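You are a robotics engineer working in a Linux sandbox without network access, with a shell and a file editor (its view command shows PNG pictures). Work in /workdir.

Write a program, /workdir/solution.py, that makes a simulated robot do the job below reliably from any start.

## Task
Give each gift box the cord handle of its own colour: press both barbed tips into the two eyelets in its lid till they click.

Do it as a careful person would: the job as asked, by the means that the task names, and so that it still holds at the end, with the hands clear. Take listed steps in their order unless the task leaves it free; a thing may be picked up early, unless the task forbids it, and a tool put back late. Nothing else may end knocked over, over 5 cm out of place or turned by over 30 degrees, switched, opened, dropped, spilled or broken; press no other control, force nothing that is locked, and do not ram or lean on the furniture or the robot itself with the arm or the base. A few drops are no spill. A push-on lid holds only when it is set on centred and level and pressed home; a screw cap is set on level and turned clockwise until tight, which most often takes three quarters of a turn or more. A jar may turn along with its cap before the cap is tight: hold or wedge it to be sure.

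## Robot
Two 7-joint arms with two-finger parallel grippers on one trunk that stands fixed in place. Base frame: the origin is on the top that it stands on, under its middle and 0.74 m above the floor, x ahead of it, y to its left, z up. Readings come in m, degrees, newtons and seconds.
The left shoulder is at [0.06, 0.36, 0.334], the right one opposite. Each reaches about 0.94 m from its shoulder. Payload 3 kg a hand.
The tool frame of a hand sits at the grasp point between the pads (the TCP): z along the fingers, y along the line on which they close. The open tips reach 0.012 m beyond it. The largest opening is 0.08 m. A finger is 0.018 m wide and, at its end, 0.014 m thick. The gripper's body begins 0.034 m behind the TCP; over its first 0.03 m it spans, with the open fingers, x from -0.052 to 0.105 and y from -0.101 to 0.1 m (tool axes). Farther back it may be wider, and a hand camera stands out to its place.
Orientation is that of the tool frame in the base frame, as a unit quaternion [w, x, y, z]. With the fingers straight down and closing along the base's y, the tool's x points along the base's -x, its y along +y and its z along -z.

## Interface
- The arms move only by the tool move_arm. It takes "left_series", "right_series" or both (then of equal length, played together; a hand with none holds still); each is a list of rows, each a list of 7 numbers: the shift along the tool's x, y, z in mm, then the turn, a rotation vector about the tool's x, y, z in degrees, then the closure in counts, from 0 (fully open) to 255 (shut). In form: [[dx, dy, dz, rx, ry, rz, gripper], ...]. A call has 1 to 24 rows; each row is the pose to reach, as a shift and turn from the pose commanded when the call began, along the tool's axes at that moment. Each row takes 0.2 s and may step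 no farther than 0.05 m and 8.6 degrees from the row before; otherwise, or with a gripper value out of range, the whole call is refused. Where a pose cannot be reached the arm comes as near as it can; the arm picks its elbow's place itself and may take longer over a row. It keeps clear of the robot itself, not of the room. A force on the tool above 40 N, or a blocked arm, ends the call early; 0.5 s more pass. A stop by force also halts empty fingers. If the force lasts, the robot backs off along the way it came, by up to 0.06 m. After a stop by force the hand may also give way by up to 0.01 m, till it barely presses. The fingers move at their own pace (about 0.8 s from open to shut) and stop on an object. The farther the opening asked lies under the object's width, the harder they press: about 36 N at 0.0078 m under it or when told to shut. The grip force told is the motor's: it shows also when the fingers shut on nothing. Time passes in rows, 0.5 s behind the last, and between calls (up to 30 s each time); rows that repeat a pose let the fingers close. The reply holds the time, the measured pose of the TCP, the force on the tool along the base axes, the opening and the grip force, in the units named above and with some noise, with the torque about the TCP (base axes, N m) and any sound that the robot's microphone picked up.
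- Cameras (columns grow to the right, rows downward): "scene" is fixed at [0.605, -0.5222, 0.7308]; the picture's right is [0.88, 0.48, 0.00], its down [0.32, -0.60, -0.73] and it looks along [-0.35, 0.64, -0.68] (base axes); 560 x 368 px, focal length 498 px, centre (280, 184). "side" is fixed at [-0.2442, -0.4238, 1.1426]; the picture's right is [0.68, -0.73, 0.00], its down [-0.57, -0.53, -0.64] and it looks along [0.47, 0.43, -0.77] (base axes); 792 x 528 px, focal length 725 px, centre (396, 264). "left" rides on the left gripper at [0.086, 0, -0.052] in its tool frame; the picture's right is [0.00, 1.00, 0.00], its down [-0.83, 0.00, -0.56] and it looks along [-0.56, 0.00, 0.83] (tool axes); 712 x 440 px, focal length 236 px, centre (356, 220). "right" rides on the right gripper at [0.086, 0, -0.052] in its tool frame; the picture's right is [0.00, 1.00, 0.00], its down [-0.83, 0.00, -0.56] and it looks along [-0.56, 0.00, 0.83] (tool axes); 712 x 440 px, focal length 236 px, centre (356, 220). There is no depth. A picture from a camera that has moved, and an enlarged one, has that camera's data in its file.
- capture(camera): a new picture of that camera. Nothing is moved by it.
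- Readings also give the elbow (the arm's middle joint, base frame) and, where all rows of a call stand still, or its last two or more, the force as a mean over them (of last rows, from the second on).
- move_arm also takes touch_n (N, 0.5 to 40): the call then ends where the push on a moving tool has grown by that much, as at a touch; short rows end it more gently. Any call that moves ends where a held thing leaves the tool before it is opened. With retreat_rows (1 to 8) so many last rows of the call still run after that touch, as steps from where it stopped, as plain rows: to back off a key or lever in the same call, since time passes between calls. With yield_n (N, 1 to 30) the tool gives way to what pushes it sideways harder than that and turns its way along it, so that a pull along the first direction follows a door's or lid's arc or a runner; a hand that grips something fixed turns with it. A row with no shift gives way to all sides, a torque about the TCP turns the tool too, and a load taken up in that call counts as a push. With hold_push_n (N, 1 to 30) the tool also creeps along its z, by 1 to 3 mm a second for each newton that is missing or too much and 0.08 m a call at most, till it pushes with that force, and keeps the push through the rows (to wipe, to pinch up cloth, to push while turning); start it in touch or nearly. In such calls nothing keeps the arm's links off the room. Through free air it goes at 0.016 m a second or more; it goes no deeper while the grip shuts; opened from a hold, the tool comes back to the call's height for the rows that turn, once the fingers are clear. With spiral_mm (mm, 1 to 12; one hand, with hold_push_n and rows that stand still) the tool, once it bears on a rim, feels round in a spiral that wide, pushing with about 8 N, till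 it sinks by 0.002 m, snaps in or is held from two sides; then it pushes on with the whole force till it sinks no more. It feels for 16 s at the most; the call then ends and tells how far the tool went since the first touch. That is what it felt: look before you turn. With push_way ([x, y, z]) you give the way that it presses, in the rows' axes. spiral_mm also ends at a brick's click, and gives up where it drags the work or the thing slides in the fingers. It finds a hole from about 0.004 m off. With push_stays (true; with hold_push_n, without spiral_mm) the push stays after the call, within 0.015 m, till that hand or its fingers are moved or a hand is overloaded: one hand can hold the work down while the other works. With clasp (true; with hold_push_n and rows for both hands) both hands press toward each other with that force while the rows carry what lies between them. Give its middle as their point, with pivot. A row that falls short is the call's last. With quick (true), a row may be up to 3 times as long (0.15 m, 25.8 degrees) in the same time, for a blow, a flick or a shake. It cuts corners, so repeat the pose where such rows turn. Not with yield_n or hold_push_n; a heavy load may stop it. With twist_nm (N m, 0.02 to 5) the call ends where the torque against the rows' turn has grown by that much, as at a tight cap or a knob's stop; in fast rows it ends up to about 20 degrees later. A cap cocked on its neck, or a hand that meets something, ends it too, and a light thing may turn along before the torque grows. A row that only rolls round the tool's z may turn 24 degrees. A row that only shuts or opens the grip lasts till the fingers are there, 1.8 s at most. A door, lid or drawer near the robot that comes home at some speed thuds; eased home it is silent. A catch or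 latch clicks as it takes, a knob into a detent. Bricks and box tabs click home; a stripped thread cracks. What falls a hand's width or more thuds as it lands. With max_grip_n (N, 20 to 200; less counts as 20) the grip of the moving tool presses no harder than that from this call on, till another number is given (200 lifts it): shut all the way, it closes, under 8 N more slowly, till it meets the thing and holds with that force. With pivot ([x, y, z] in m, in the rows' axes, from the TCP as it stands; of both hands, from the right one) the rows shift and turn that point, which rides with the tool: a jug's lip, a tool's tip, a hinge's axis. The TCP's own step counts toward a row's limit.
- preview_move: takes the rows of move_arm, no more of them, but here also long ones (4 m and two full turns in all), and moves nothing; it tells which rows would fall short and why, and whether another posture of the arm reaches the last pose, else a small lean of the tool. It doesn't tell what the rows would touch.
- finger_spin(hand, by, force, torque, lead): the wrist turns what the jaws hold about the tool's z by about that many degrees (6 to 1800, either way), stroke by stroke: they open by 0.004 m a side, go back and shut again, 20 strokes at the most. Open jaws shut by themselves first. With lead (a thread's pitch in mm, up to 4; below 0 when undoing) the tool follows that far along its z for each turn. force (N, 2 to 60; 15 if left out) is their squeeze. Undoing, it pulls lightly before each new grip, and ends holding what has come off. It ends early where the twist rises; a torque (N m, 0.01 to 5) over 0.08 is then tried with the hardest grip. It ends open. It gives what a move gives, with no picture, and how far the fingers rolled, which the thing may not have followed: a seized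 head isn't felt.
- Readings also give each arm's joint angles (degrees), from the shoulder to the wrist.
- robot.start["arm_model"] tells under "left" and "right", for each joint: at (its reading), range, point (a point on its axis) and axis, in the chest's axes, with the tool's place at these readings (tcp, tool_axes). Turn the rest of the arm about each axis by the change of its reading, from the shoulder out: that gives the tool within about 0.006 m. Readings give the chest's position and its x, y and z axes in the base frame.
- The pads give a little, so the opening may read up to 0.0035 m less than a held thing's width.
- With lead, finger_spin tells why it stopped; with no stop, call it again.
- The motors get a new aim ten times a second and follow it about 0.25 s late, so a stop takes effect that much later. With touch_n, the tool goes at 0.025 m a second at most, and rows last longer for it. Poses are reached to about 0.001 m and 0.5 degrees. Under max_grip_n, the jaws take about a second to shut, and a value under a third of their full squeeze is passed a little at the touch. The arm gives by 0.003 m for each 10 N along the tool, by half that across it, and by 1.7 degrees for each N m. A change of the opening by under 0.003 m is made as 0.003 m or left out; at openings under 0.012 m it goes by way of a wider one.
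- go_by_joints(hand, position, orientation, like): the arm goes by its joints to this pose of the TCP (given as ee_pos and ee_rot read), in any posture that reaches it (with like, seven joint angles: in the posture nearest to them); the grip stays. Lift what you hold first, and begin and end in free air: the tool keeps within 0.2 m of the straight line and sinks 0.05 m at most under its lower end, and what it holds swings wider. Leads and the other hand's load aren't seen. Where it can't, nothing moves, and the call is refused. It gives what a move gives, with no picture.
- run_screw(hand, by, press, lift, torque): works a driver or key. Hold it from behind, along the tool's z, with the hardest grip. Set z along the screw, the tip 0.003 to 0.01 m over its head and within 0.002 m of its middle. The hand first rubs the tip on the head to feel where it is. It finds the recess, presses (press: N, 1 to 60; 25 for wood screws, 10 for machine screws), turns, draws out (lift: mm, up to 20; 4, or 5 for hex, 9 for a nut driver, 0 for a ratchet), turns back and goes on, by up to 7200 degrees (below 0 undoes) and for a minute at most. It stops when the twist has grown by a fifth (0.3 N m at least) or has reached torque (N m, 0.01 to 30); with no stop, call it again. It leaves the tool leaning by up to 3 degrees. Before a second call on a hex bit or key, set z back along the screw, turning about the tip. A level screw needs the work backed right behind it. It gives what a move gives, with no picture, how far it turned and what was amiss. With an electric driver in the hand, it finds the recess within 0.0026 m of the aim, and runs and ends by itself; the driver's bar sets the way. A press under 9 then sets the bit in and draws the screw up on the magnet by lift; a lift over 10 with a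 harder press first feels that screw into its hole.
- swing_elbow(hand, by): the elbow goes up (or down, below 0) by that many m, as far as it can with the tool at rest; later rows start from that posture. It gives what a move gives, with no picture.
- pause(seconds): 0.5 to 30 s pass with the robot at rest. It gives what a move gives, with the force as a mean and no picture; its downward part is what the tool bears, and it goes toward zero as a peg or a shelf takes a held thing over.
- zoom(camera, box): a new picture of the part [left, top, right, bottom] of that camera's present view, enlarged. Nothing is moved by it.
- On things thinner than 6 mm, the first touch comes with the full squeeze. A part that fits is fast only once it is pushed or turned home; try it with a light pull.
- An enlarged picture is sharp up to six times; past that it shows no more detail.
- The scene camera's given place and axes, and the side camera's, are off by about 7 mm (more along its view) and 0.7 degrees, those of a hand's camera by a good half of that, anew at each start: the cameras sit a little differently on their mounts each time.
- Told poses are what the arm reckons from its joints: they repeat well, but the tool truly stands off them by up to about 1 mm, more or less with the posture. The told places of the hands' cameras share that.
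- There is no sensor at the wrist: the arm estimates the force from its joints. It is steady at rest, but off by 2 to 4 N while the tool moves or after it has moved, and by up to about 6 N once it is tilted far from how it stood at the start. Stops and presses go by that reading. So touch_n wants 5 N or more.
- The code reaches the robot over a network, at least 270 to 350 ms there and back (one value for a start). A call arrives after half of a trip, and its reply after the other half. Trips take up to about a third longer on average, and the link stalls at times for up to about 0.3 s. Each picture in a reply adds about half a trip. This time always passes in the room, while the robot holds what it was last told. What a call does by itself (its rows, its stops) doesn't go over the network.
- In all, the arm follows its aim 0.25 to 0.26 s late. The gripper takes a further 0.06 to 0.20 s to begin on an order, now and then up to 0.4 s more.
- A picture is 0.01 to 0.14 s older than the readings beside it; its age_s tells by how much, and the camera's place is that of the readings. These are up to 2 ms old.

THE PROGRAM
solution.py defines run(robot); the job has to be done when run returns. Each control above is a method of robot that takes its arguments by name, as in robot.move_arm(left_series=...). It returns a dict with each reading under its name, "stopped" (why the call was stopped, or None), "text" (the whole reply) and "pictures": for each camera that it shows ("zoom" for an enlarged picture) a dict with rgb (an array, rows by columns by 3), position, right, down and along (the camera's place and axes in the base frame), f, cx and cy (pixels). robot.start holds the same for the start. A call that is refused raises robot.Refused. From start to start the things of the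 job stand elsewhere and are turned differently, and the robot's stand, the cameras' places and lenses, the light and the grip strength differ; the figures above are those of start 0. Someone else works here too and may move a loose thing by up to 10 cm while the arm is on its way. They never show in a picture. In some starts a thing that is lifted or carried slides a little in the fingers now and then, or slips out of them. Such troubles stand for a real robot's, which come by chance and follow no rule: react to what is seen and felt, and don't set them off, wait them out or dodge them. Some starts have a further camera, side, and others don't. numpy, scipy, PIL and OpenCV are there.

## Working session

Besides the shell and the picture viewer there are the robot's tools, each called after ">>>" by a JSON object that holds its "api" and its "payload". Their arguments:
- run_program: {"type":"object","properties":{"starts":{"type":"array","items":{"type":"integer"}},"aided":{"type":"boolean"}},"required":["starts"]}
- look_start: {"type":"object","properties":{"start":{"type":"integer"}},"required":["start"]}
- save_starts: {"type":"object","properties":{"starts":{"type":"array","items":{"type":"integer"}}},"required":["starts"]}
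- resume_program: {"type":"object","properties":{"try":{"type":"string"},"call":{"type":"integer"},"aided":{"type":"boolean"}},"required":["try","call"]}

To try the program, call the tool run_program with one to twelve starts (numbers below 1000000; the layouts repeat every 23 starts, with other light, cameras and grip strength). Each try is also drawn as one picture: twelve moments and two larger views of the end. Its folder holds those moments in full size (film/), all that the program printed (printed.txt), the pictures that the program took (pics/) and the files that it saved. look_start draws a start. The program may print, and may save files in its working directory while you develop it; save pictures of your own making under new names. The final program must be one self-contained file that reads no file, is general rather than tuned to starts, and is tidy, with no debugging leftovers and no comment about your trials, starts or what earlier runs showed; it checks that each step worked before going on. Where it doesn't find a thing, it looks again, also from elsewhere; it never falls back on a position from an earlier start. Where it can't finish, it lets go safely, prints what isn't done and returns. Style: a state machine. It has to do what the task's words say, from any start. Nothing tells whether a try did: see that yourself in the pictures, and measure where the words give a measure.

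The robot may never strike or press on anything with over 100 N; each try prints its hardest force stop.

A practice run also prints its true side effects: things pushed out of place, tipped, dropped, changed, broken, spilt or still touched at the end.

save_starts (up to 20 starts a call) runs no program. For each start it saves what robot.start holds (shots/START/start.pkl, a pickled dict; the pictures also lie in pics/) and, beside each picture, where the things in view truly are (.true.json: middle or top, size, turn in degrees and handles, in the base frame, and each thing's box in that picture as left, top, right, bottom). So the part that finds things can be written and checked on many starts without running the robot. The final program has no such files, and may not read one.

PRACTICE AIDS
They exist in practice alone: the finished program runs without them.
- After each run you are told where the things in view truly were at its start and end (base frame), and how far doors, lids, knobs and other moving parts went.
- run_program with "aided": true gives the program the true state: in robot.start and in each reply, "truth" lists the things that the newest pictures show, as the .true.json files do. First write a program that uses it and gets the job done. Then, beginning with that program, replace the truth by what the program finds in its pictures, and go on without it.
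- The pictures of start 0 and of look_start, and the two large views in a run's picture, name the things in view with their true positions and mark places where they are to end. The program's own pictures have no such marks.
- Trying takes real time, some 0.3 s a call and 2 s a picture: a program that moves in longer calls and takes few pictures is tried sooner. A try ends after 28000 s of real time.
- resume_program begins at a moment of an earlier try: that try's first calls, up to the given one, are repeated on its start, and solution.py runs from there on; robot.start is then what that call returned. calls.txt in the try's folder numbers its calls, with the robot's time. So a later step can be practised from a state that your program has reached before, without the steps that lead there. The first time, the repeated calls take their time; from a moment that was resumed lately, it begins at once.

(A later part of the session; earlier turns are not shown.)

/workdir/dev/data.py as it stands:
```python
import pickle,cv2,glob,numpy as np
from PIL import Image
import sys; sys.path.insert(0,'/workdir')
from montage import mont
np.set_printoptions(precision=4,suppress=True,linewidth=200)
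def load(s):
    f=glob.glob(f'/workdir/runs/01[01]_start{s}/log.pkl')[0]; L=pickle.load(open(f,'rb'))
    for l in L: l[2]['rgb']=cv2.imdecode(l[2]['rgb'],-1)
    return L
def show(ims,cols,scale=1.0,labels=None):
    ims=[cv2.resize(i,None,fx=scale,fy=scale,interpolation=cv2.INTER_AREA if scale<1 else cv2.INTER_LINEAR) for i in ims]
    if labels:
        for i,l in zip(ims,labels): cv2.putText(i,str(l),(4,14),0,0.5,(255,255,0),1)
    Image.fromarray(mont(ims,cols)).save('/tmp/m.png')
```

```bash
cd /workdir; cat src/e_job.py; cat dev/dbg.py; cat dev/ed.py; cat lg.sh; ls dev runs
```

```text
# ---------------------------------------------------------------- the job

class Job:
    """The state machine: each state is a method that returns the next one, or None at the end."""

    def __init__(self, robot):
        self.arms = [Arm(robot, side) for side in ("right", "left")]
        self.world = World()
        self.plan = None
        self.tip = None
        self.hold = None
        self.tried = []
        self.refused = []

    @property
    def box(self):
        return self.tip.box

    @property
    def open_boxes(self):
        return [box for box in self.world.boxes if box.empty and box.mishaps < PATIENCE]

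    # Moves and looks that several states use.

    def rise(self, z):
        if self.arm.place[2] < z - 0.005:
            self.arm.follow([at_height(self.arm.pose, z)])

    def travel(self, joints, anchor=None):
        """Bring the working arm to a posture; tell whether it got there."""
        self.arm.parked = False
        for attempt in range(4):
            ways = routes(self.world, self.arm, self.arm.joints, joints, anchor)
            if not ways and anchor is None:
                self.rise(min(self.arm.place[2] + 0.1, 0.45))
            elif ways and all(self.arm.swing_to(stop) for stop in ways[attempt % len(ways)][1]):
                return True
            elif self.arm.reply.get("stopped"):
                break
        return False

    def park(self):
        if not self.arm.parked:
            self.rise(0.2)
            self.arm.parked = self.travel(PARK_JOINTS)

    def work_with(self, arm):
        if arm is not self.arm:
            self.park()
            self.arm = arm

    def go_to_any(self, poses):
        """Bring the empty hand to the easiest of these poses; the earlier ones are preferred."""
        plans = rate(self.world, self.arm, [([pose], 0.3 * k, None) for k, pose in enumerate(poses)])
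        plans = easiest(replace(plan, cost=plan.cost + effort(self.arm.joints, plan.joints[0])) for plan in plans)
        return any(self.travel(plan.joints[0]) for plan in plans[:2])

    def overview(self, x, y, z):
        """A view of the table from a camera place high over it, or None."""
        if self.go_to_any([pose_with(CAMERA_AT, np.array([x, y, z]), angle, -20.0) for angle in (0.0, 15.0, -15.0)]):
            return self.arm.look(np.array([x - 0.02, y, 0.0]), 0.61 * z)
        return None

    def boxes_moved(self, view):
        """Put each box where the view shows it; tell whether one was far from where it was thought to be."""
        moved = False
        for box in self.world.boxes:
            seen = find_box(view, box.hue, self.world.chart_foot + 0.02)
            if seen is None:
                continue
            turn = wrap(2 * (seen.angle - box.angle)) / 2
            if np.linalg.norm(seen.middle - box.middle) > 0.014 or abs(turn) > 10.0:
                box.middle, box.angle, moved = seen.middle, box.angle + turn, True
                settle_on_eyelets(view, box, 0.014)
        return moved

    def find_tip_again(self, radius):
        """Look closely where the chosen tip was; tell whether it is still about there."""
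        old = self.tip
        traces = Traces(self.arm.look(old.middle, radius), self.box, self.world.boxes, old.middle, radius, radius / 110)
        tip = traces.tip_near(np.r_[old.front[:2], old.angle])
        if tip.score < 0.6 or tip.is_apart_from(old) or abs(wrap(tip.angle - old.angle)) > 20.0:
            return False
        self.tip = tip
        return True

    def still_held(self):
        """Check that the tip is in the fingers, and note how it sits there now."""
        arm = self.arm
        if arm.read("gripper_width") < 0.008:
            return False
        view = arm.look(arm.place + arm.turn @ self.hold.middle, 0.028)
        self.hold = fit_hold(view, arm.place, arm.turn, self.hold) or replace(self.hold, is_seen=False)
        return True

    def can_press(self):
        return self.hold.is_fit_to_press and (self.hold.is_seen or self.box.mishaps > 3)

    def mishap(self, state):
        self.box.mishaps += 1
        return state

    # The states.

    def start(self):
        """Take both hands up and out of the way."""
        for arm in self.arms:
            arm.set_opening(OPENING)
            arm.follow([at_height(arm.pose, 0.45) - [0.06, 0, 0, 0, 0]])
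        for self.arm in self.arms[::-1]:
            self.park()
        return self.find_boxes

    def find_boxes(self):
        """Find the boxes by their colours and their eyelets."""
        world = self.world
        for place in VIEWPOINTS:
            view = self.overview(*place)
            for hue in [] if view is None else vivid_hues(view):
                box = find_box(view, hue, 1.0) if all(abs(wrap(hue - box.hue)) > 25 for box in world.boxes) else None
                if box and settle_on_eyelets(view, box, 0.016):
                    world.boxes.append(box)
            if len(world.boxes) >= USUAL_BOXES:
                break
        if not world.boxes:
            return self.finish
        world.chart_foot = max(box.corners()[:, 0].max() for box in world.boxes)
        return self.calibrate

    def calibrate(self):
        """Find how each hand's camera sits on its mount, from views of the eyelets."""
        for arm in self.arms:
            self.work_with(arm)
            for _ in range(3):
                view = self.overview(*VIEWPOINTS[0])
                if view is None:
                    continue
                self.boxes_moved(view)
                views, middle = [view], np.mean([box.middle for box in self.world.boxes], 0)
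                for far, angle, tilt in CALIBRATION_VIEWS:
                    if self.go_to_any([looking_at(middle, far + more, angle + turn, tilt)
                                       for more, turn in product((0.0, 0.04), (0.0, 10.0, -10.0))]):
                        views.append(arm.look())
                mount = fit_mount(views, np.array([box.eyelet(which) for box in self.world.boxes for which in (0, 1)]))
                if mount is not None:
                    arm.mount = mount
                    break
        return self.survey

    def survey(self):
        """See where the boxes stand and the loose tips lie now."""
        world = self.world
        if not self.open_boxes:
            return self.finish
        world.tips = []
        for place in VIEWPOINTS:
            view = self.overview(*place)
            if view is None:
                continue
            self.boxes_moved(view)
            for box in world.boxes:
                settle_on_eyelets(view, box, 0.012)
                traces = Traces(view, box, world.boxes, np.array([0.17, 0.0, 0.0]), 0.48, 0.0015)
                known = [tip for tip in world.tips if tip.box is box]
                tips = [tip for tip in traces.tips() if tip.front[0] < world.chart_foot + 0.02
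                        and all(tip.is_apart_from(other) for other in known)]
                world.tips += tips[:len(box.empty) - len(known)]
                if not known:
                    world.cords[box] = traces.places
            if all(any(tip.box is box for tip in world.tips) for box in self.open_boxes):
                break
        return self.choose

    def choose(self):
        """Pick a tip, a hand and a way to take it; a handle that is half in is preferred."""
        world, plans = self.world, []
        for box in self.open_boxes:
            tips = [tip for tip in world.tips if tip.box is box]
            plans += plan_handle(world, self.arms, box, tips) if tips else []
        costs = {tip: crowding(world, tip) - 4.0 * any(tip.box.seated) for tip in world.tips}
        for plan in plans:
            plan.cost += costs[plan.about] + 0.2 * (plan.arm is not self.arm)
            plan.cost += sum(0.5 + 3.0 * plan.is_like(old) for old in self.tried if not plan.about.is_apart_from(old.about))
        if plans:
            self.plan = easiest(plans)[0]
            self.tip = self.plan.about
            return self.approach
        for box in self.open_boxes:
            box.mishaps += PATIENCE // 2
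        self.work_with(self.arms[self.arm is self.arms[0]])
        return self.survey

    def approach(self):
        """Come down over the tip, checking on the way that it and the boxes are where they were."""
        plan, arm, first = self.plan, self.plan.arm, self.tip
        self.work_with(arm)
        self.tried.append(plan)
        if not (self.travel(plan.joints[0]) and arm.reaches(plan.poses[1:]) and arm.follow(plan.poses[1:2])):
            return self.mishap(self.choose)
        if self.boxes_moved(arm.look()) or not self.find_tip_again(0.09):
            return self.mishap(self.survey)

        def grasp():
            return grasp_pose(self.tip, plan.poses[3, 3] + wrap(self.tip.angle - first.angle), plan.poses[3, 4])

        if not (np.isfinite(self.world.hand_cost(arm, *frames([grasp()]))[0]) and arm.follow([raised(grasp(), 0.035)])
                and self.find_tip_again(0.05)):
            return self.mishap(self.let_go)
        arm.follow([raised(grasp(), 0.02), grasp()], touch_n=12.0)
        return self.grasp if np.linalg.norm(arm.place - grasp()[:3]) < 0.005 else self.mishap(self.let_go)

    def grasp(self):
        """Shut the fingers on the sleeve and lift it."""
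        arm = self.arm
        arm.grip(0.0)
        if not 0.009 < arm.read("gripper_width") < 0.014:
            return self.mishap(self.let_go)
        self.hold = Hold.of(self.tip, arm.place, arm.turn)
        self.rise(0.05)
        if not self.still_held():
            return self.mishap(self.let_go)
        self.tried = [plan for plan in self.tried if plan is not self.plan]
        self.refused = []
        return self.carry

    def carry(self):
        """Take the tip toward an eyelet, if it sits well in the fingers and there is a way."""
        world, arm, box = self.world, self.arm, self.box
        self.rise(0.13 if any(box.seated) else CARRY_Z)
        if not self.still_held():
            return self.mishap(self.let_go)
        if not self.can_press():
            return self.lay_down
        if any(box.seated):
            plans = plan_last_eyelet(world, arm, self.hold, box)
        else:
            plans = plan_first_eyelet(world, arm, self.hold, box, lay_outs(world, self.arms, box))
        plans = reached_from(world, arm.joints, self.untried(plans), box.anchor, 10)
        if not plans or len(self.refused) > 3:
            return self.lay_down
        self.plan = plans[0]
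        if not (self.travel(self.plan.joints[0], box.anchor) and arm.reaches(self.plan.poses[1:])):
            self.refused.append(self.plan)
            return self.carry
        return self.locate_eyelet

    def untried(self, plans):
        return [plan for plan in plans if not any(plan.is_like(old) for old in self.refused)]

    def locate_eyelet(self):
        """Measure the eyelet with this hand's own camera, and bring the barb over it."""
        arm, box, plan = self.arm, self.box, self.plan
        if not self.still_held():
            return self.mishap(self.let_go)
        if self.boxes_moved(arm.look()):
            return self.mishap(self.carry) if box.mishaps < PATIENCE else self.lay_down
        view = arm.look(box.middle, 0.06)
        settle_on_eyelets(view, box, 0.012)
        eyelet = find_eyelet(view, box.eyelet(plan.about), 0.006)
        if eyelet is None:
            self.refused.append(plan)
            return self.carry
        box.middle = box.middle + eyelet - box.eyelet(plan.about)
        if not arm.follow([*plan.poses[1:-3], self.over_eyelet(HOVER)], stride=0.025):
            self.refused.append(plan)
            return self.carry
        return self.aim

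    def over_eyelet(self, height, off=(0.0, 0.0)):
        """The pose that has the nose so high over the eyelet, and off it by so much ahead and to the left."""
        angle = self.plan.poses[-3, 3]
        shift = off[0] * heading(angle) + off[1] * heading(angle + 90.0) + height * UP
        return self.hold.upright(self.box.eyelet(self.plan.about) + shift, angle)

    def aim(self):
        """With the barb just over the eyelet, check both once more."""
        arm, box, which = self.arm, self.box, self.plan.about
        if not self.still_held():
            return self.mishap(self.let_go)
        if not self.can_press():
            return self.lay_down
        eyelet = find_eyelet(arm.look(box.eyelet(which), 0.02), box.eyelet(which), 0.008)
        if eyelet is not None:
            side = arm.turn[:, 1]
            box.middle = box.middle + side * LEVEL * (side @ (eyelet - box.eyelet(which)))
        elif self.boxes_moved(arm.look()):
            return self.mishap(self.carry)
        return self.press

    def press(self):
        """Feel for the eyelet, and push the barb in till it clicks."""
        arm = self.arm
        for off in SEARCH:
            if not arm.follow([self.over_eyelet(0.004, off)], stride=0.012):
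                break
            if self.push_home():
                self.box.seated[self.plan.about] = True
                return self.let_go
            if arm.read("gripper_width") < 0.008:
                return self.mishap(self.let_go)
        arm.follow([self.over_eyelet(HOVER)])
        self.refused.append(self.plan)
        return self.mishap(self.lay_down)

    def push_home(self):
        """Push down in short steps for as long as the barb goes in; without a click, come back up."""
        arm = self.arm
        top, asked = arm.place[2], 0.0
        nose = top + (arm.turn @ self.hold.nose)[2]
        for step in (0.007, *[0.003] * 8):
            free = arm.nudge(-step * UP)
            asked += step
            gone = top - arm.place[2]
            depth, spring = LID_Z - (nose - gone), asked - gone
            if "snap" in arm.reply["text"] and depth > BARB_LENGTH / 2:
                arm.nudge(max(spring - 0.001, 0.0) * UP)
                return True
            if not free or (arm.read("wrist_force")[2] > 33.0 if depth > 0.0025 else spring > 0.005):
                break
        arm.nudge(asked * UP)
        return False

    def lay_down(self):
        """Lay the tip flat where it can be taken better."""
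        world, arm, box = self.world, self.arm, self.box
        self.rise(0.13 if any(box.seated) else CARRY_Z)
        self.refused = []
        plans = plan_lay_down(world, self.arms, arm, self.hold, box)
        for _ in range(4):
            for plan in reached_from(world, arm.joints, self.untried(plans), box.anchor, 12)[:1]:
                if self.travel(plan.joints[0], box.anchor) and arm.reaches(plan.poses[1:]):
                    arm.follow(plan.poses[1:-3], stride=0.025)
                    arm.follow(plan.poses[-3:-2], touch_n=10.0)
                    self.plan = plan
                    return self.mishap(self.regrip if plan.about and box.mishaps < PATIENCE else self.let_go)
                self.refused.append(plan)
        return self.mishap(self.let_go)

    def regrip(self):
        """With the tip lying between them, open the fingers a little and lean them toward its barb."""
        arm, take = self.arm, self.plan.poses[-2]
        self.tip = self.plan.about
        arm.grip(CAGE)
        arm.follow([raised(take, 0.002), take], touch_n=12.0)
        return self.grasp if np.linalg.norm(arm.place - take[:3]) < 0.005 else self.let_go

    def let_go(self):
        """Open the fingers and draw the hand back along them, then up."""
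        arm = self.arm
        arm.grip(OPENING)
        clear = backed_off(arm.pose)
        if arm.place[2] < 0.12 and np.isfinite(self.world.hand_cost(arm, *frames([clear]))[0]):
            arm.follow([clear], stride=0.015)
        self.rise(0.2)
        return self.survey

    def finish(self):
        """Take the hands out of the way and tell what isn't done."""
        for self.arm in (self.arm, *self.arms):
            self.park()
        if not self.world.boxes:
            print("Not done: no gift box was found.")
        for box in self.world.boxes:
            if box.empty:
                print(f"Not done: {len(box.empty)} of 2 tips aren't in the box at {box.middle[:2].round(2)}.")
        return None


def run(robot):
    state = Job(robot).start
    while state:
        state = state()


# ---- development wrapper
import pickle, time, traceback
np.set_printoptions(precision=4, suppress=True, linewidth=220)
class Spy:
    def __init__(s, robot, log):
        s.r, s.log, s.start, s.Refused, s.n, s.t, s.truth = robot, log, robot.start, robot.Refused, 0, 0.0, robot.start.get('truth')
        s.known = {}
    def __getattr__(s, name):
        def call(**k):
            s.n += 1
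            try: r = getattr(s.r, name)(**k)
            except s.Refused as e:
                s.log(f'    #{s.n} {name} REFUSED {str(e)[:200]}'); raise
            s.t = r.get('time_s', s.t); s.truth = r.get('truth', s.truth)
            side = k.get('hand') or k.get('camera') or ('left' if 'left_series' in k else 'right')
            o = f'    #{s.n} {s.t:.1f} {name} {side[0]}'
            if name == 'preview_move': o += ' ' + r['text'][:200].replace('\n', ' ')
            elif name in ('move_arm', 'go_by_joints'):
                if name == 'move_arm': o += ' n%d %s' % (len(k[side + '_series']), np.round(k[side + '_series'][-1], 1))
                else: o += ' like %s' % np.round(k['like'])
                o += ' -> %s F %s w %.4f q %s' % (np.array(r[side + '_ee_pos']), np.array(r[side + '_wrist_force']), r[side + '_gripper_width'], np.round(r[side + '_joint angles']))
                if r['stopped']: o += ' STOPPED ' + str(r['stopped'])
            o += ''.join(' <' + l + '>' for l in r.get('text', '').split('\n') if 'heard' in l)
            s.log(o)
            for t in r.get('truth') or []:
                if 'gift' in t['name']:
                    c = np.r_[t['centre'], t['yaw'] / 1000]; old = s.known.get(t['name'])
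                    if old is not None and np.abs(c - old).max() > 0.0025: s.log(f'    TRUTH moved {t["name"]} {old} -> {c}')
                    if old is None or np.abs(c - old).max() > 0.0025: s.known[t['name']] = c
            return r
        return call
def run(robot):
    f = open('log.txt', 'w')
    def log(x): f.write(x + '\n'); f.flush()
    spy = Spy(robot, log); job = Job(spy); state = job.start; seq = []; shots = []; worlds = {}
    look = Arm.look
    def spy_look(arm, *a):
        v = look(arm, *a); p = dict(v.picture); p['rgb'] = cv2.imencode('.png', p['rgb'])[1]
        shots.append(dict(n=spy.n, state=state.__name__, side=arm.side, pic=p, mount=arm.mount, place=arm.place, turn=arm.turn, args=a, truth=spy.truth,
                          hold=job.hold and (job.hold.nose, job.hold.slant), hue=job.tip and job.box.hue, width=float(arm.read('gripper_width')),
                          boxes=[(b.hue, b.middle, b.angle, list(b.seated)) for b in job.world.boxes], foot=job.world.chart_foot))
        return v
    Arm.look = spy_look
    fh = fit_hold
    def spy_fit(view, place, turn, hold, *a):
        h = fh(view, place, turn, hold, *a); log('    hold %s %.1f -> %s' % (hold.nose * 1000, hold.slant, h and '%s %.1f' % (h.nose * 1000, h.slant))); return h
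    globals()['fit_hold'] = spy_fit
    try:
        while state:
            name = state.__name__; t0 = time.process_time(); log(f'{name} @{spy.t:.1f} #{spy.n}'); seq.append(name)
            W = job.world
            if name in ('choose', 'carry', 'lay_down'):
                ix = W.boxes.index
                worlds[spy.n, name] = dict(boxes=[(b.hue, b.middle, b.angle, list(b.seated), b.mishaps) for b in W.boxes], foot=W.chart_foot,
                    tips=[(ix(t.box), t.front, t.angle, t.score, t.covered) for t in W.tips], cords={ix(b): c for b, c in W.cords.items()},
                    hold=job.hold and (job.hold.nose, job.hold.slant), box=job.tip and ix(job.box), side=job.arm.side, joints=job.arm.joints)
            nxt = state()
            if name in ('survey', 'find_boxes', 'locate_eyelet', 'aim'): log('  boxes ' + '; '.join('%d %s %.1f %s m%d' % (b.hue, b.middle[:2], b.angle, np.array(b.seated, int), b.mishaps) for b in W.boxes))
            if name == 'survey': log('  tips ' + '; '.join('%d %s %.0f s%.2f c%d' % (t.box.hue, t.front[:2].round(3), t.angle, t.score, t.covered) for t in W.tips))
            if name == 'calibrate': log('  mounts ' + ' '.join(str(a.mount * 1000) for a in job.arms))
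            if name in ('choose', 'carry', 'lay_down') and job.plan: log('  plan %s hue %d cost %.1f first %s last %s about %s' % (job.plan.arm.side, job.box.hue, job.plan.cost, job.plan.poses[0].round(3), job.plan.poses[-1].round(3), job.plan.about if isinstance(job.plan.about, int) else ''))
            log('  cpu %.1f' % (time.process_time() - t0)); state = nxt
            if spy.t > 1300: log('TIME OUT'); break
    except Exception:
        log(traceback.format_exc()); print(traceback.format_exc()[-600:])
    pickle.dump(shots, open('shots.pkl', 'wb'))
    pickle.dump((worlds, {k: v for k, v in robot.start.items() if k != 'truth'}), open('worlds.pkl', 'wb'))
    short = dict(survey='S', choose='c', approach='a', grasp='g', carry='C', locate_eyelet='l', aim='m', press='P', lay_down='L', regrip='R', let_go='o ', finish='F')
    print('%.0f s' % spy.t, ''.join(short.get(x, '' if x in ('start', 'find_boxes', 'calibrate') else '[' + x + ']') for x in seq), [sum(b.seated) for b in job.world.boxes])
A,B,C,D,J=['/workdir/src/'+x+'.py' for x in('a_head','b_view','c_arm','d_world','e_job')]
def sub(f,a,b,c=1):
    s=open(f).read(); assert s.count(a)>=1,(f,a); open(f,'w').write(s.replace(a,b,c))
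def fn(f,start,end,new):
    """replace from the line that starts with start up to (not including) end"""
    s=open(f).read(); i=s.index(start); j=len(s) if end is None else s.index(end,i+1); open(f,'w').write(s[:i]+new+s[j:])
#!/bin/bash
# lg.sh run from to : condensed log between call numbers
awk -v a=${2:-0} -v b=${3:-99999} '{ if (match($0,/#[0-9]+/)) n=substr($0,RSTART+1,RLENGTH-1)+0; if (n>=a && n<=b) print }' /workdir/runs/$1/log.txt | grep -vE "zoom|capture|cpu|is in reach" | sed 's/ n[0-9]* \[[^]]*\]//; s/like \[[^]]*\]//; s/  */ /g' | cut -c1-${4:-170}
dev:
bk.py
cal1.py
collect.py
data.py
dbg.py
e1.py
e2.py
e3.py
e4.py
e5.py
e6.py
e7.py
e8.py
e9.py
ed.py
g1.py
inhand.py
kin.py
kinc.py
lib0.py
mk.py
mounts.pkl
outl.py
press.py
rp.py
sh.py
t1.py
t10.py
t11.py
t2.py
t3.py
t3b.py
t4.py
t5.py
t6.py
t7.py
t8.py
t9.py
w1.py
w2.py
w3.py
w4.py

runs:
002_start0
003_start0
004_start0
005_start0
006_start0
007_start0
008_start0
009_start0
010_start0
010_start5
011_start1
011_start10
011_start11
011_start2
011_start3
011_start4
011_start6
011_start7
011_start8
011_start9
012_start0
012_start4
013_start0
013_start1
013_start2
013_start3
013_start5
013_start6
013_start7
013_start8
014_start0
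014_start7
015_start0
015_start3
016_start0
016_start5
016_start7
016_start8
017_start8
018_start0
018_start1
018_start31
018_start5
018_start54
018_start8
019_start0
```

View /workdir/start0/pics/000_scene.png

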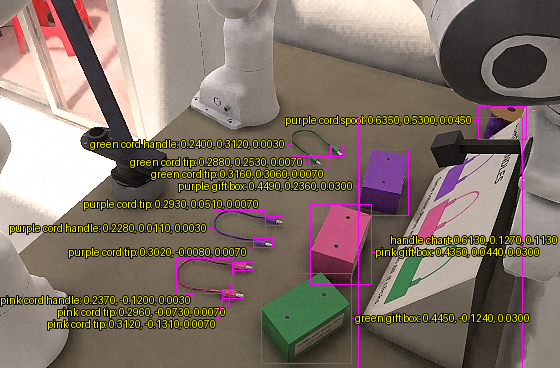

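```bash
cd /workdir; ls runs/016_start0 runs/016_start0/film | head -50; ls runs/018_start0 runs/018_start31; for r in 016_start0 016_start5 016_start7 016_start8 018_start0 018_start1 018_start31 018_start5 018_start54 018_start8; do echo $r; cat runs/$r/printed.txt | tail -3; done; cat dev/t3.py dev/t3b.py dev/rp.py dev/mk.py
```

```text
runs/016_start0:
calls.txt
film
film.png
log.txt
pics
printed.txt
shots.pkl
solution.py
worlds.pkl

runs/016_start0/film:
00_0s.png
01_23s.png
02_42s.png
03_81s.png
04_104s.png
05_139s.png
06_165s.png
07_213s.png
08_265s.png
09_346s.png
10_410s.png
11_505s.png
runs/018_start0:
calls.txt
film
film.png
pics
printed.txt
solution.py

runs/018_start31:
calls.txt
film
film.png
pics
printed.txt
solution.py
016_start0
504 s ScagClmPo ScagClmPo ScagCLRgClmPo ScagCLRgClmPo ScagCLRgClmPo ScagCLRgClmPo SF [2, 2, 2]
016_start5
  return ((shape & lid).sum() - (shape & ~whole).sum()) / lid.sum()
Not done: 1 of 2 tips aren't in the box at [0.32 0.13].
564 s ScagClmPo ScagClmPo ScagClmPo ScagClmCLo ScagCLo ScagCLRgClmPo ScagClmPo ScScSF [1, 2, 2]
016_start7
IndexError: index 3 is out of bounds for axis 0 with size 0

503 s ScagCLRgClmPo ScagClmPo ScagCLRgClmPo ScagClmPo ScagClmPo ScagClmCL [1, 2, 2]
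016_start8
1303 s ScagClClClClCLRgClClCLRgo ScagCClmPLRgClClmPLRgClClmPLRgClClmPLRgClClmPLo ScagC [0, 0, 0]
018_start0
gf 27.9 25.5 28.0 25.8
018_start1
gf 26.9 26.4 27.4 26.3
018_start31
gf 30.8 30.9 31.1 30.8
018_start5
gf 21.5 23.3 22.2 23.7
018_start54
gf 29.2 29.3 29.2 29.4
018_start8
gf 17.2 18.3 16.5 18.0
import sys,time; sys.path.insert(0,'/workdir/dev')
from data import *
for f in('a_head','b_view','c_arm','d_world'): exec(open(f'/workdir/src/{f}.py').read())
np.set_printoptions(precision=2,suppress=True,linewidth=200)
M=pickle.load(open('/workdir/dev/mounts.pkl','rb'))
def world(s):
    L=load(s); vs=[View(l[2],M[s,'right']) for l in L[:5]]
    W=World(); W.boxes=[b for b in [find_box(vs[3],h,1.0) or find_box(vs[1],h,1.0) or find_box(vs[2],h,1.0) for h in vivid_hues(vs[0])] if b]
    for b in W.boxes:
        for v in vs[1:]: settle_on_eyelets(v,b,0.015)
    W.chart_foot=max(b.corners()[:,0].max() for b in W.boxes)
    for b in W.boxes:
        T=Traces(vs[0],b,W.boxes,np.array([0.15,0,0]),0.4,0.0015); t,c=T.tips(),T.places; W.tips+=[x for x in t if x.front[0]<W.chart_foot]; W.cords[b]=c
    class R: start=pickle.load(open(f'/workdir/shots/{s}/start.pkl','rb'))
    return W,[Arm(R,x) for x in('right','left')]
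if __name__=='__main__':
  for s in map(int,sys.argv[1:]):
    W,arms=world(s)
    for b in W.boxes:
        t0=time.time(); lo=lay_outs(W,arms,b); t1=time.time()
        tips=[t for t in W.tips if t.box is b]; pl=plan_handle(W,arms,b,tips)
        print(s,'box',b.hue,b.middle[:2],round(b.angle),[(w,a,round(float(c),1)) for w,a,c in lo[:4]],round(t1-t0,1),round(time.time()-t1,1))
        for t in tips:
            o=''
            for a in arms:
              for p in [p for p in pl if p.about is t and p.arm is a][:1]:
                fwd=abs(wrap(p.poses[3,3]-t.angle))>90 and p.poses[3,4]<-30
                o+=' | %s %s tilt %.0f c%.1f'%(p.arm.side[0],'DIRECT' if fwd else 'relay',p.poses[3,4],p.cost)
            print('     tip',t.front[:2],round(t.angle),'cov',int(t.covered),'cr %.1f'%crowding(W,t),o)
        if pl and not (abs(wrap(pl[0].poses[3,3]-pl[0].about.angle))>90 and pl[0].poses[3,4]<-30):
            t0=time.time(); p=pl[0]; q=reached_from(W,p.joints[0],plan_lay_down(W,arms,p.arm,Hold.of(p.about,*frames(p.poses[3])),b),None,12)
            print('        lay',[(x.about.front[:2],x.about.angle,x.poses[0,:2],round(float(x.cost),1)) for x in q[:2]],round(time.time()-t0,1))
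import sys; sys.path.insert(0,'/workdir/dev')
from t3 import *
def show(W,arms,b,tips):
    t0=time.time(); pl=plan_handle(W,arms,b,tips); o='   '
    for a in arms:
        for p in [p for p in pl if p.arm is a][:1]:
            fwd=abs(wrap(p.poses[3,3]-p.about.angle))>90
            o+=' | %s %s tilt %.0f c%.1f'%(p.arm.side[0],'DIRECT' if fwd and -p.poses[3,4] in SLANTS else 'regrip' if fwd else 'BACK',p.poses[3,4],p.cost)
    o+=' (%.1fs)'%(time.time()-t0)
    if pl and not -pl[0].poses[3,4] in SLANTS:
        t0=time.time(); p=pl[0]; q=reached_from(W,p.joints[0],plan_lay_down(W,arms,p.arm,Hold.of(p.about,*frames(p.poses[3])),b),b.anchor,12)
        o+=' lay '+str([(bool(x.about),x.poses[-2,[0,1,3,4]].round(2).tolist(),round(float(x.cost),1)) for x in q[:1]])+' (%.1fs)'%(time.time()-t0)
    return o if pl else o+' NONE'
for s in map(int,sys.argv[1:]):
    W,arms=world(s)
    for b in W.boxes:
        print(s,'box',b.hue,b.middle[:2],round(b.angle),show(W,arms,b,[t for t in W.tips if t.box is b]))
        keep=W.tips,W.cords; W.tips=[]; W.cords={}
        lo=lay_outs(W,arms,b)
        if not lo: print('      NO LAYOUT')
        for w,out,c in lo[:1]:
            b.seated[w]=True
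            tip=Tip(b,(b.eyelet(w)+0.152*heading(out+8))*LEVEL+SLEEVE_RADIUS*UP,out+20)
            print('      second',w,out,'%.1f'%c,show(W,arms,b,[tip]))
            b.seated[w]=False
        W.tips,W.cords=keep
import sys,time,pickle
for f in('a_head','b_view','c_arm','d_world'): exec(open(f'/workdir/src/{f}.py').read())
np.set_printoptions(precision=3,suppress=True,linewidth=200)
def make(w,start):
    W=World(); W.boxes=[Box(*b) for b in w['boxes']]; W.chart_foot=w['foot']
    W.tips=[Tip(W.boxes[t[0]],*t[1:]) for t in w['tips']]; W.cords={W.boxes[k]:c for k,c in w['cords'].items()}
    class R: pass
    R.start=start
    return W,[Arm(R,x) for x in('right','left')]
def replay(run,n,name='choose'):
    ws,start=pickle.load(open(f'/workdir/runs/{run}/worlds.pkl','rb'))
    return (*make(ws[n,name],start),ws[n,name])
"""mk.py start test.py : solution.py = library + a resumed test"""
import sys,pickle
s=pickle.load(open(f'/workdir/shots/{sys.argv[1]}/start.pkl','rb'))
lib=''.join(open(f'/workdir/src/{f}.py').read() for f in('a_head','b_view','c_arm','d_world','e_job'))
pre='''
np.set_printoptions(precision=4, suppress=True, linewidth=220)
def resumed(robot):
    r=robot.pause(seconds=0.5); robot.start.update(r)
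    robot.start['arm_model']=%r
    robot.start['pictures']={k:dict(f=f,rgb=np.zeros((440,712,3))) for k,f in %r.items()}
'''%(s['arm_model'],{k:s['pictures'][k]['f'] for k in('left','right')})
open('/workdir/solution.py','w').write(lib+pre+open(sys.argv[2]).read())
```

```bash
cd /workdir; grep -nE "^[a-z_]+ @" runs/016_start8/log.txt | awk '{printf "%s %s %s | ", $1,$2,$3} END {print ""}' | cut -c1-3000; cat dev/press.py; python dev/press.py 016_start8 016_start5 016_start7 016_start0 2>&1 | cut -c1-220 | head -70
```

```text
1:start @0.0 #0 | 8:find_boxes @9.9 #5 | 13:calibrate @13.0 #7 | 37:survey @46.0 #28 | 43:choose @49.1 #30 | 46:approach @49.1 #30 | 57:grasp @87.7 #39 | 63:carry @90.5 #42 | 71:locate_eyelet @103.0 #46 | 78:carry @103.0 #49 | 86:locate_eyelet @113.3 #53 | 93:carry @113.3 #56 | 101:locate_eyelet @124.1 #60 | 108:carry @124.1 #63 | 116:locate_eyelet @136.6 #67 | 123:carry @136.6 #70 | 129:lay_down @140.1 #72 | 136:regrip @170.3 #76 | 140:grasp @173.3 #78 | 146:carry @176.4 #81 | 154:locate_eyelet @192.7 #85 | 161:carry @192.7 #88 | 170:locate_eyelet @212.8 #93 | 177:carry @212.8 #96 | 183:lay_down @216.2 #98 | 198:regrip @255.7 #110 | 202:grasp @259.1 #112 | 205:let_go @260.9 #113 | 210:survey @266.8 #116 | 216:choose @269.5 #118 | 219:approach @269.5 #118 | 230:grasp @311.1 #127 | 236:carry @313.9 #130 | 247:carry @329.0 #137 | 255:locate_eyelet @341.6 #141 | 263:aim @347.7 #145 | 269:press @347.7 #147 | 372:lay_down @470.7 #247 | 380:regrip @500.8 #252 | 384:grasp @503.7 #254 | 390:carry @506.4 #257 | 398:locate_eyelet @519.8 #261 | 405:carry @519.8 #264 | 413:locate_eyelet @528.8 #268 | 421:aim @535.2 #272 | 427:press @535.2 #274 | 530:lay_down @658.5 #374 | 539:regrip @688.2 #380 | 543:grasp @691.5 #382 | 549:carry @694.3 #385 | 557:locate_eyelet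 @707.4 #389 | 564:carry @707.4 #392 | 573:locate_eyelet @718.9 #397 | 581:aim @725.7 #401 | 587:press @725.7 #403 | 689:lay_down @848.9 #503 | 698:regrip @879.2 #509 | 702:grasp @882.2 #511 | 708:carry @885.1 #514 | 716:locate_eyelet @898.1 #518 | 723:carry @898.1 #521 | 732:locate_eyelet @909.5 #526 | 740:aim @915.8 #530 | 746:press @915.8 #532 | 848:lay_down @1038.7 #632 | 857:regrip @1069.1 #638 | 861:grasp @1071.9 #640 | 867:carry @1074.6 #643 | 876:locate_eyelet @1088.8 #648 | 883:carry @1088.8 #651 | 892:locate_eyelet @1100.3 #656 | 900:aim @1107.0 #660 | 906:press @1107.0 #662 | 1008:lay_down @1230.6 #762 | 1017:let_go @1261.3 #768 | 1022:survey @1266.6 #771 | 1028:choose @1268.6 #773 | 1031:approach @1268.6 #773 | 1042:grasp @1296.3 #782 | 1048:carry @1299.2 #785 | 
import sys,re,glob,numpy as np
for run in sys.argv[1:]:
    L=open(f'/workdir/runs/{run}/log.txt').read().split('\n'); on=False
    for l in L:
        if not l.startswith(' '):
            if on: print(run[-8:],' '.join(o))
            on=l.startswith('press'); o=[]; continue
        m=re.search(r'move_arm . n(\d+) \[([^\]]*)\] -> \[([^\]]*)\] F \[([^\]]*)\]',l)
        if on and m:
            p=np.array(m[3].split(),float); F=np.array(m[4].split(),float)
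            o.append('%.1f/%.0f%s%s'%(p[2]*1000,F[2],'*' if 'snap' in l else '','!' if 'STOP' in l else ''))
6_start8 96.7/-0 89.5/2 88.3/5 85.3/7 85.0/12 83.4/17 81.7/20 77.3/17 74.8/17 74.7/27 96.0/-1 95.7/-1 89.0/0 86.1/-0 82.5/0 81.8/6 81.5/12 80.5/17 77.8/17 75.2/17 74.7/24 95.0/-0 96.3/0 89.6/1 86.1/0 83.4/0 80.6/1 77.1/1
6_start8 95.5/-1 88.5/-1 85.6/-1 82.6/-1 79.4/-2 76.6/-2 74.7/1 74.6/13 74.5/22 74.5/32 95.5/-2 96.5/-2 89.0/-1 87.1/-1 83.2/-1 80.6/-2 77.7/-2 74.6/-2 74.5/8 74.3/18 74.3/28 96.1/-0 95.7/-1 89.4/-1 86.3/-1 83.9/-0 80.1/
6_start8 97.0/-1 88.7/-1 86.3/-1 83.3/-1 80.2/-1 78.0/1 76.9/8 76.3/14 76.2/26 76.1/35 96.6/-1 96.7/0 89.7/-0 86.1/0 83.6/0 80.7/0 76.8/0 76.4/7 76.3/17 76.3/26 74.3/28 96.5/-1 96.2/-1 89.5/-1 86.3/-1 83.2/-1 80.5/-0 77.
6_start8 95.5/0 88.6/-0 85.8/-0 83.1/-1 79.9/-1 76.9/-0 74.6/1 74.5/10 74.4/20 74.3/30 95.8/-1 95.1/-0 88.8/-0 85.5/-1 82.3/-0 79.9/0 76.2/-0 75.3/5 75.1/16 74.7/21 74.6/32 95.5/-1 95.6/-2 88.3/-1 86.0/-1 82.2/-1 79.3/-0
6_start8 95.1/0 88.6/0 85.4/0 82.5/0 78.8/0 76.4/0 74.5/4 74.5/14 74.4/24 74.3/33 94.8/-1 96.3/-0 89.3/0 86.4/0 83.4/-0 80.6/0 77.2/-0 75.8/3 75.7/13 74.8/20 74.4/29 96.0/-1 96.1/-0 88.5/1 85.9/0 83.1/0 79.8/0 77.3/0 74.
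6_start5 96.3/0 89.8/2 87.7/5 85.2/8 83.8/14 79.8/10* 79.8/7
6_start5 97.8/0 90.7/1 89.4/4 86.7/6 86.2/11 84.7/15 80.4/12* 80.4/3
6_start5 95.1/2 89.0/2 87.2/7 84.8/8 83.1/15 79.0/10* 79.0/3
6_start5 93.2/1 86.5/3 84.4/7 82.3/8 80.9/14 76.4/10* 76.4/6
6_start5 95.3/1 88.5/3 86.8/6 84.3/8 82.7/13 78.7/10* 78.7/5
6_start7 95.6/-0 88.9/2 86.5/2 84.8/8 83.5/14 79.5/12* 79.6/5
6_start7 95.7/1 89.6/2 86.6/4 85.4/7 84.2/12 79.8/10* 79.8/6
6_start7 95.9/1 89.4/3 87.7/5 85.0/9 83.9/13 79.3/11* 79.3/5
6_start7 95.2/-1 88.9/1 87.2/4 84.9/5 83.3/11 79.1/7* 79.1/3
6_start7 95.3/-0 89.2/2 87.6/6 85.0/7 84.0/11 80.0/7* 80.0/2
6_start0 95.5/-0 88.8/3 87.1/6 84.4/8 83.3/12 79.0/9* 78.9/5
6_start0 94.8/1 88.5/3 86.9/6 84.3/7 83.2/14 78.8/10* 78.8/6
6_start0 94.1/0 87.9/4 85.8/5 83.4/8 82.1/12 80.8/16 77.6/15* 77.7/4
6_start0 94.0/-0 87.1/4 84.5/3 82.7/9 81.6/13 77.6/10* 77.6/5
6_start0 95.0/1 88.6/3 86.9/6 84.3/6 83.1/11 82.3/13 78.0/12* 78.0/3
6_start0 95.3/2 89.4/3 87.2/7 84.6/8 83.4/12 80.2/12* 80.3/5
```

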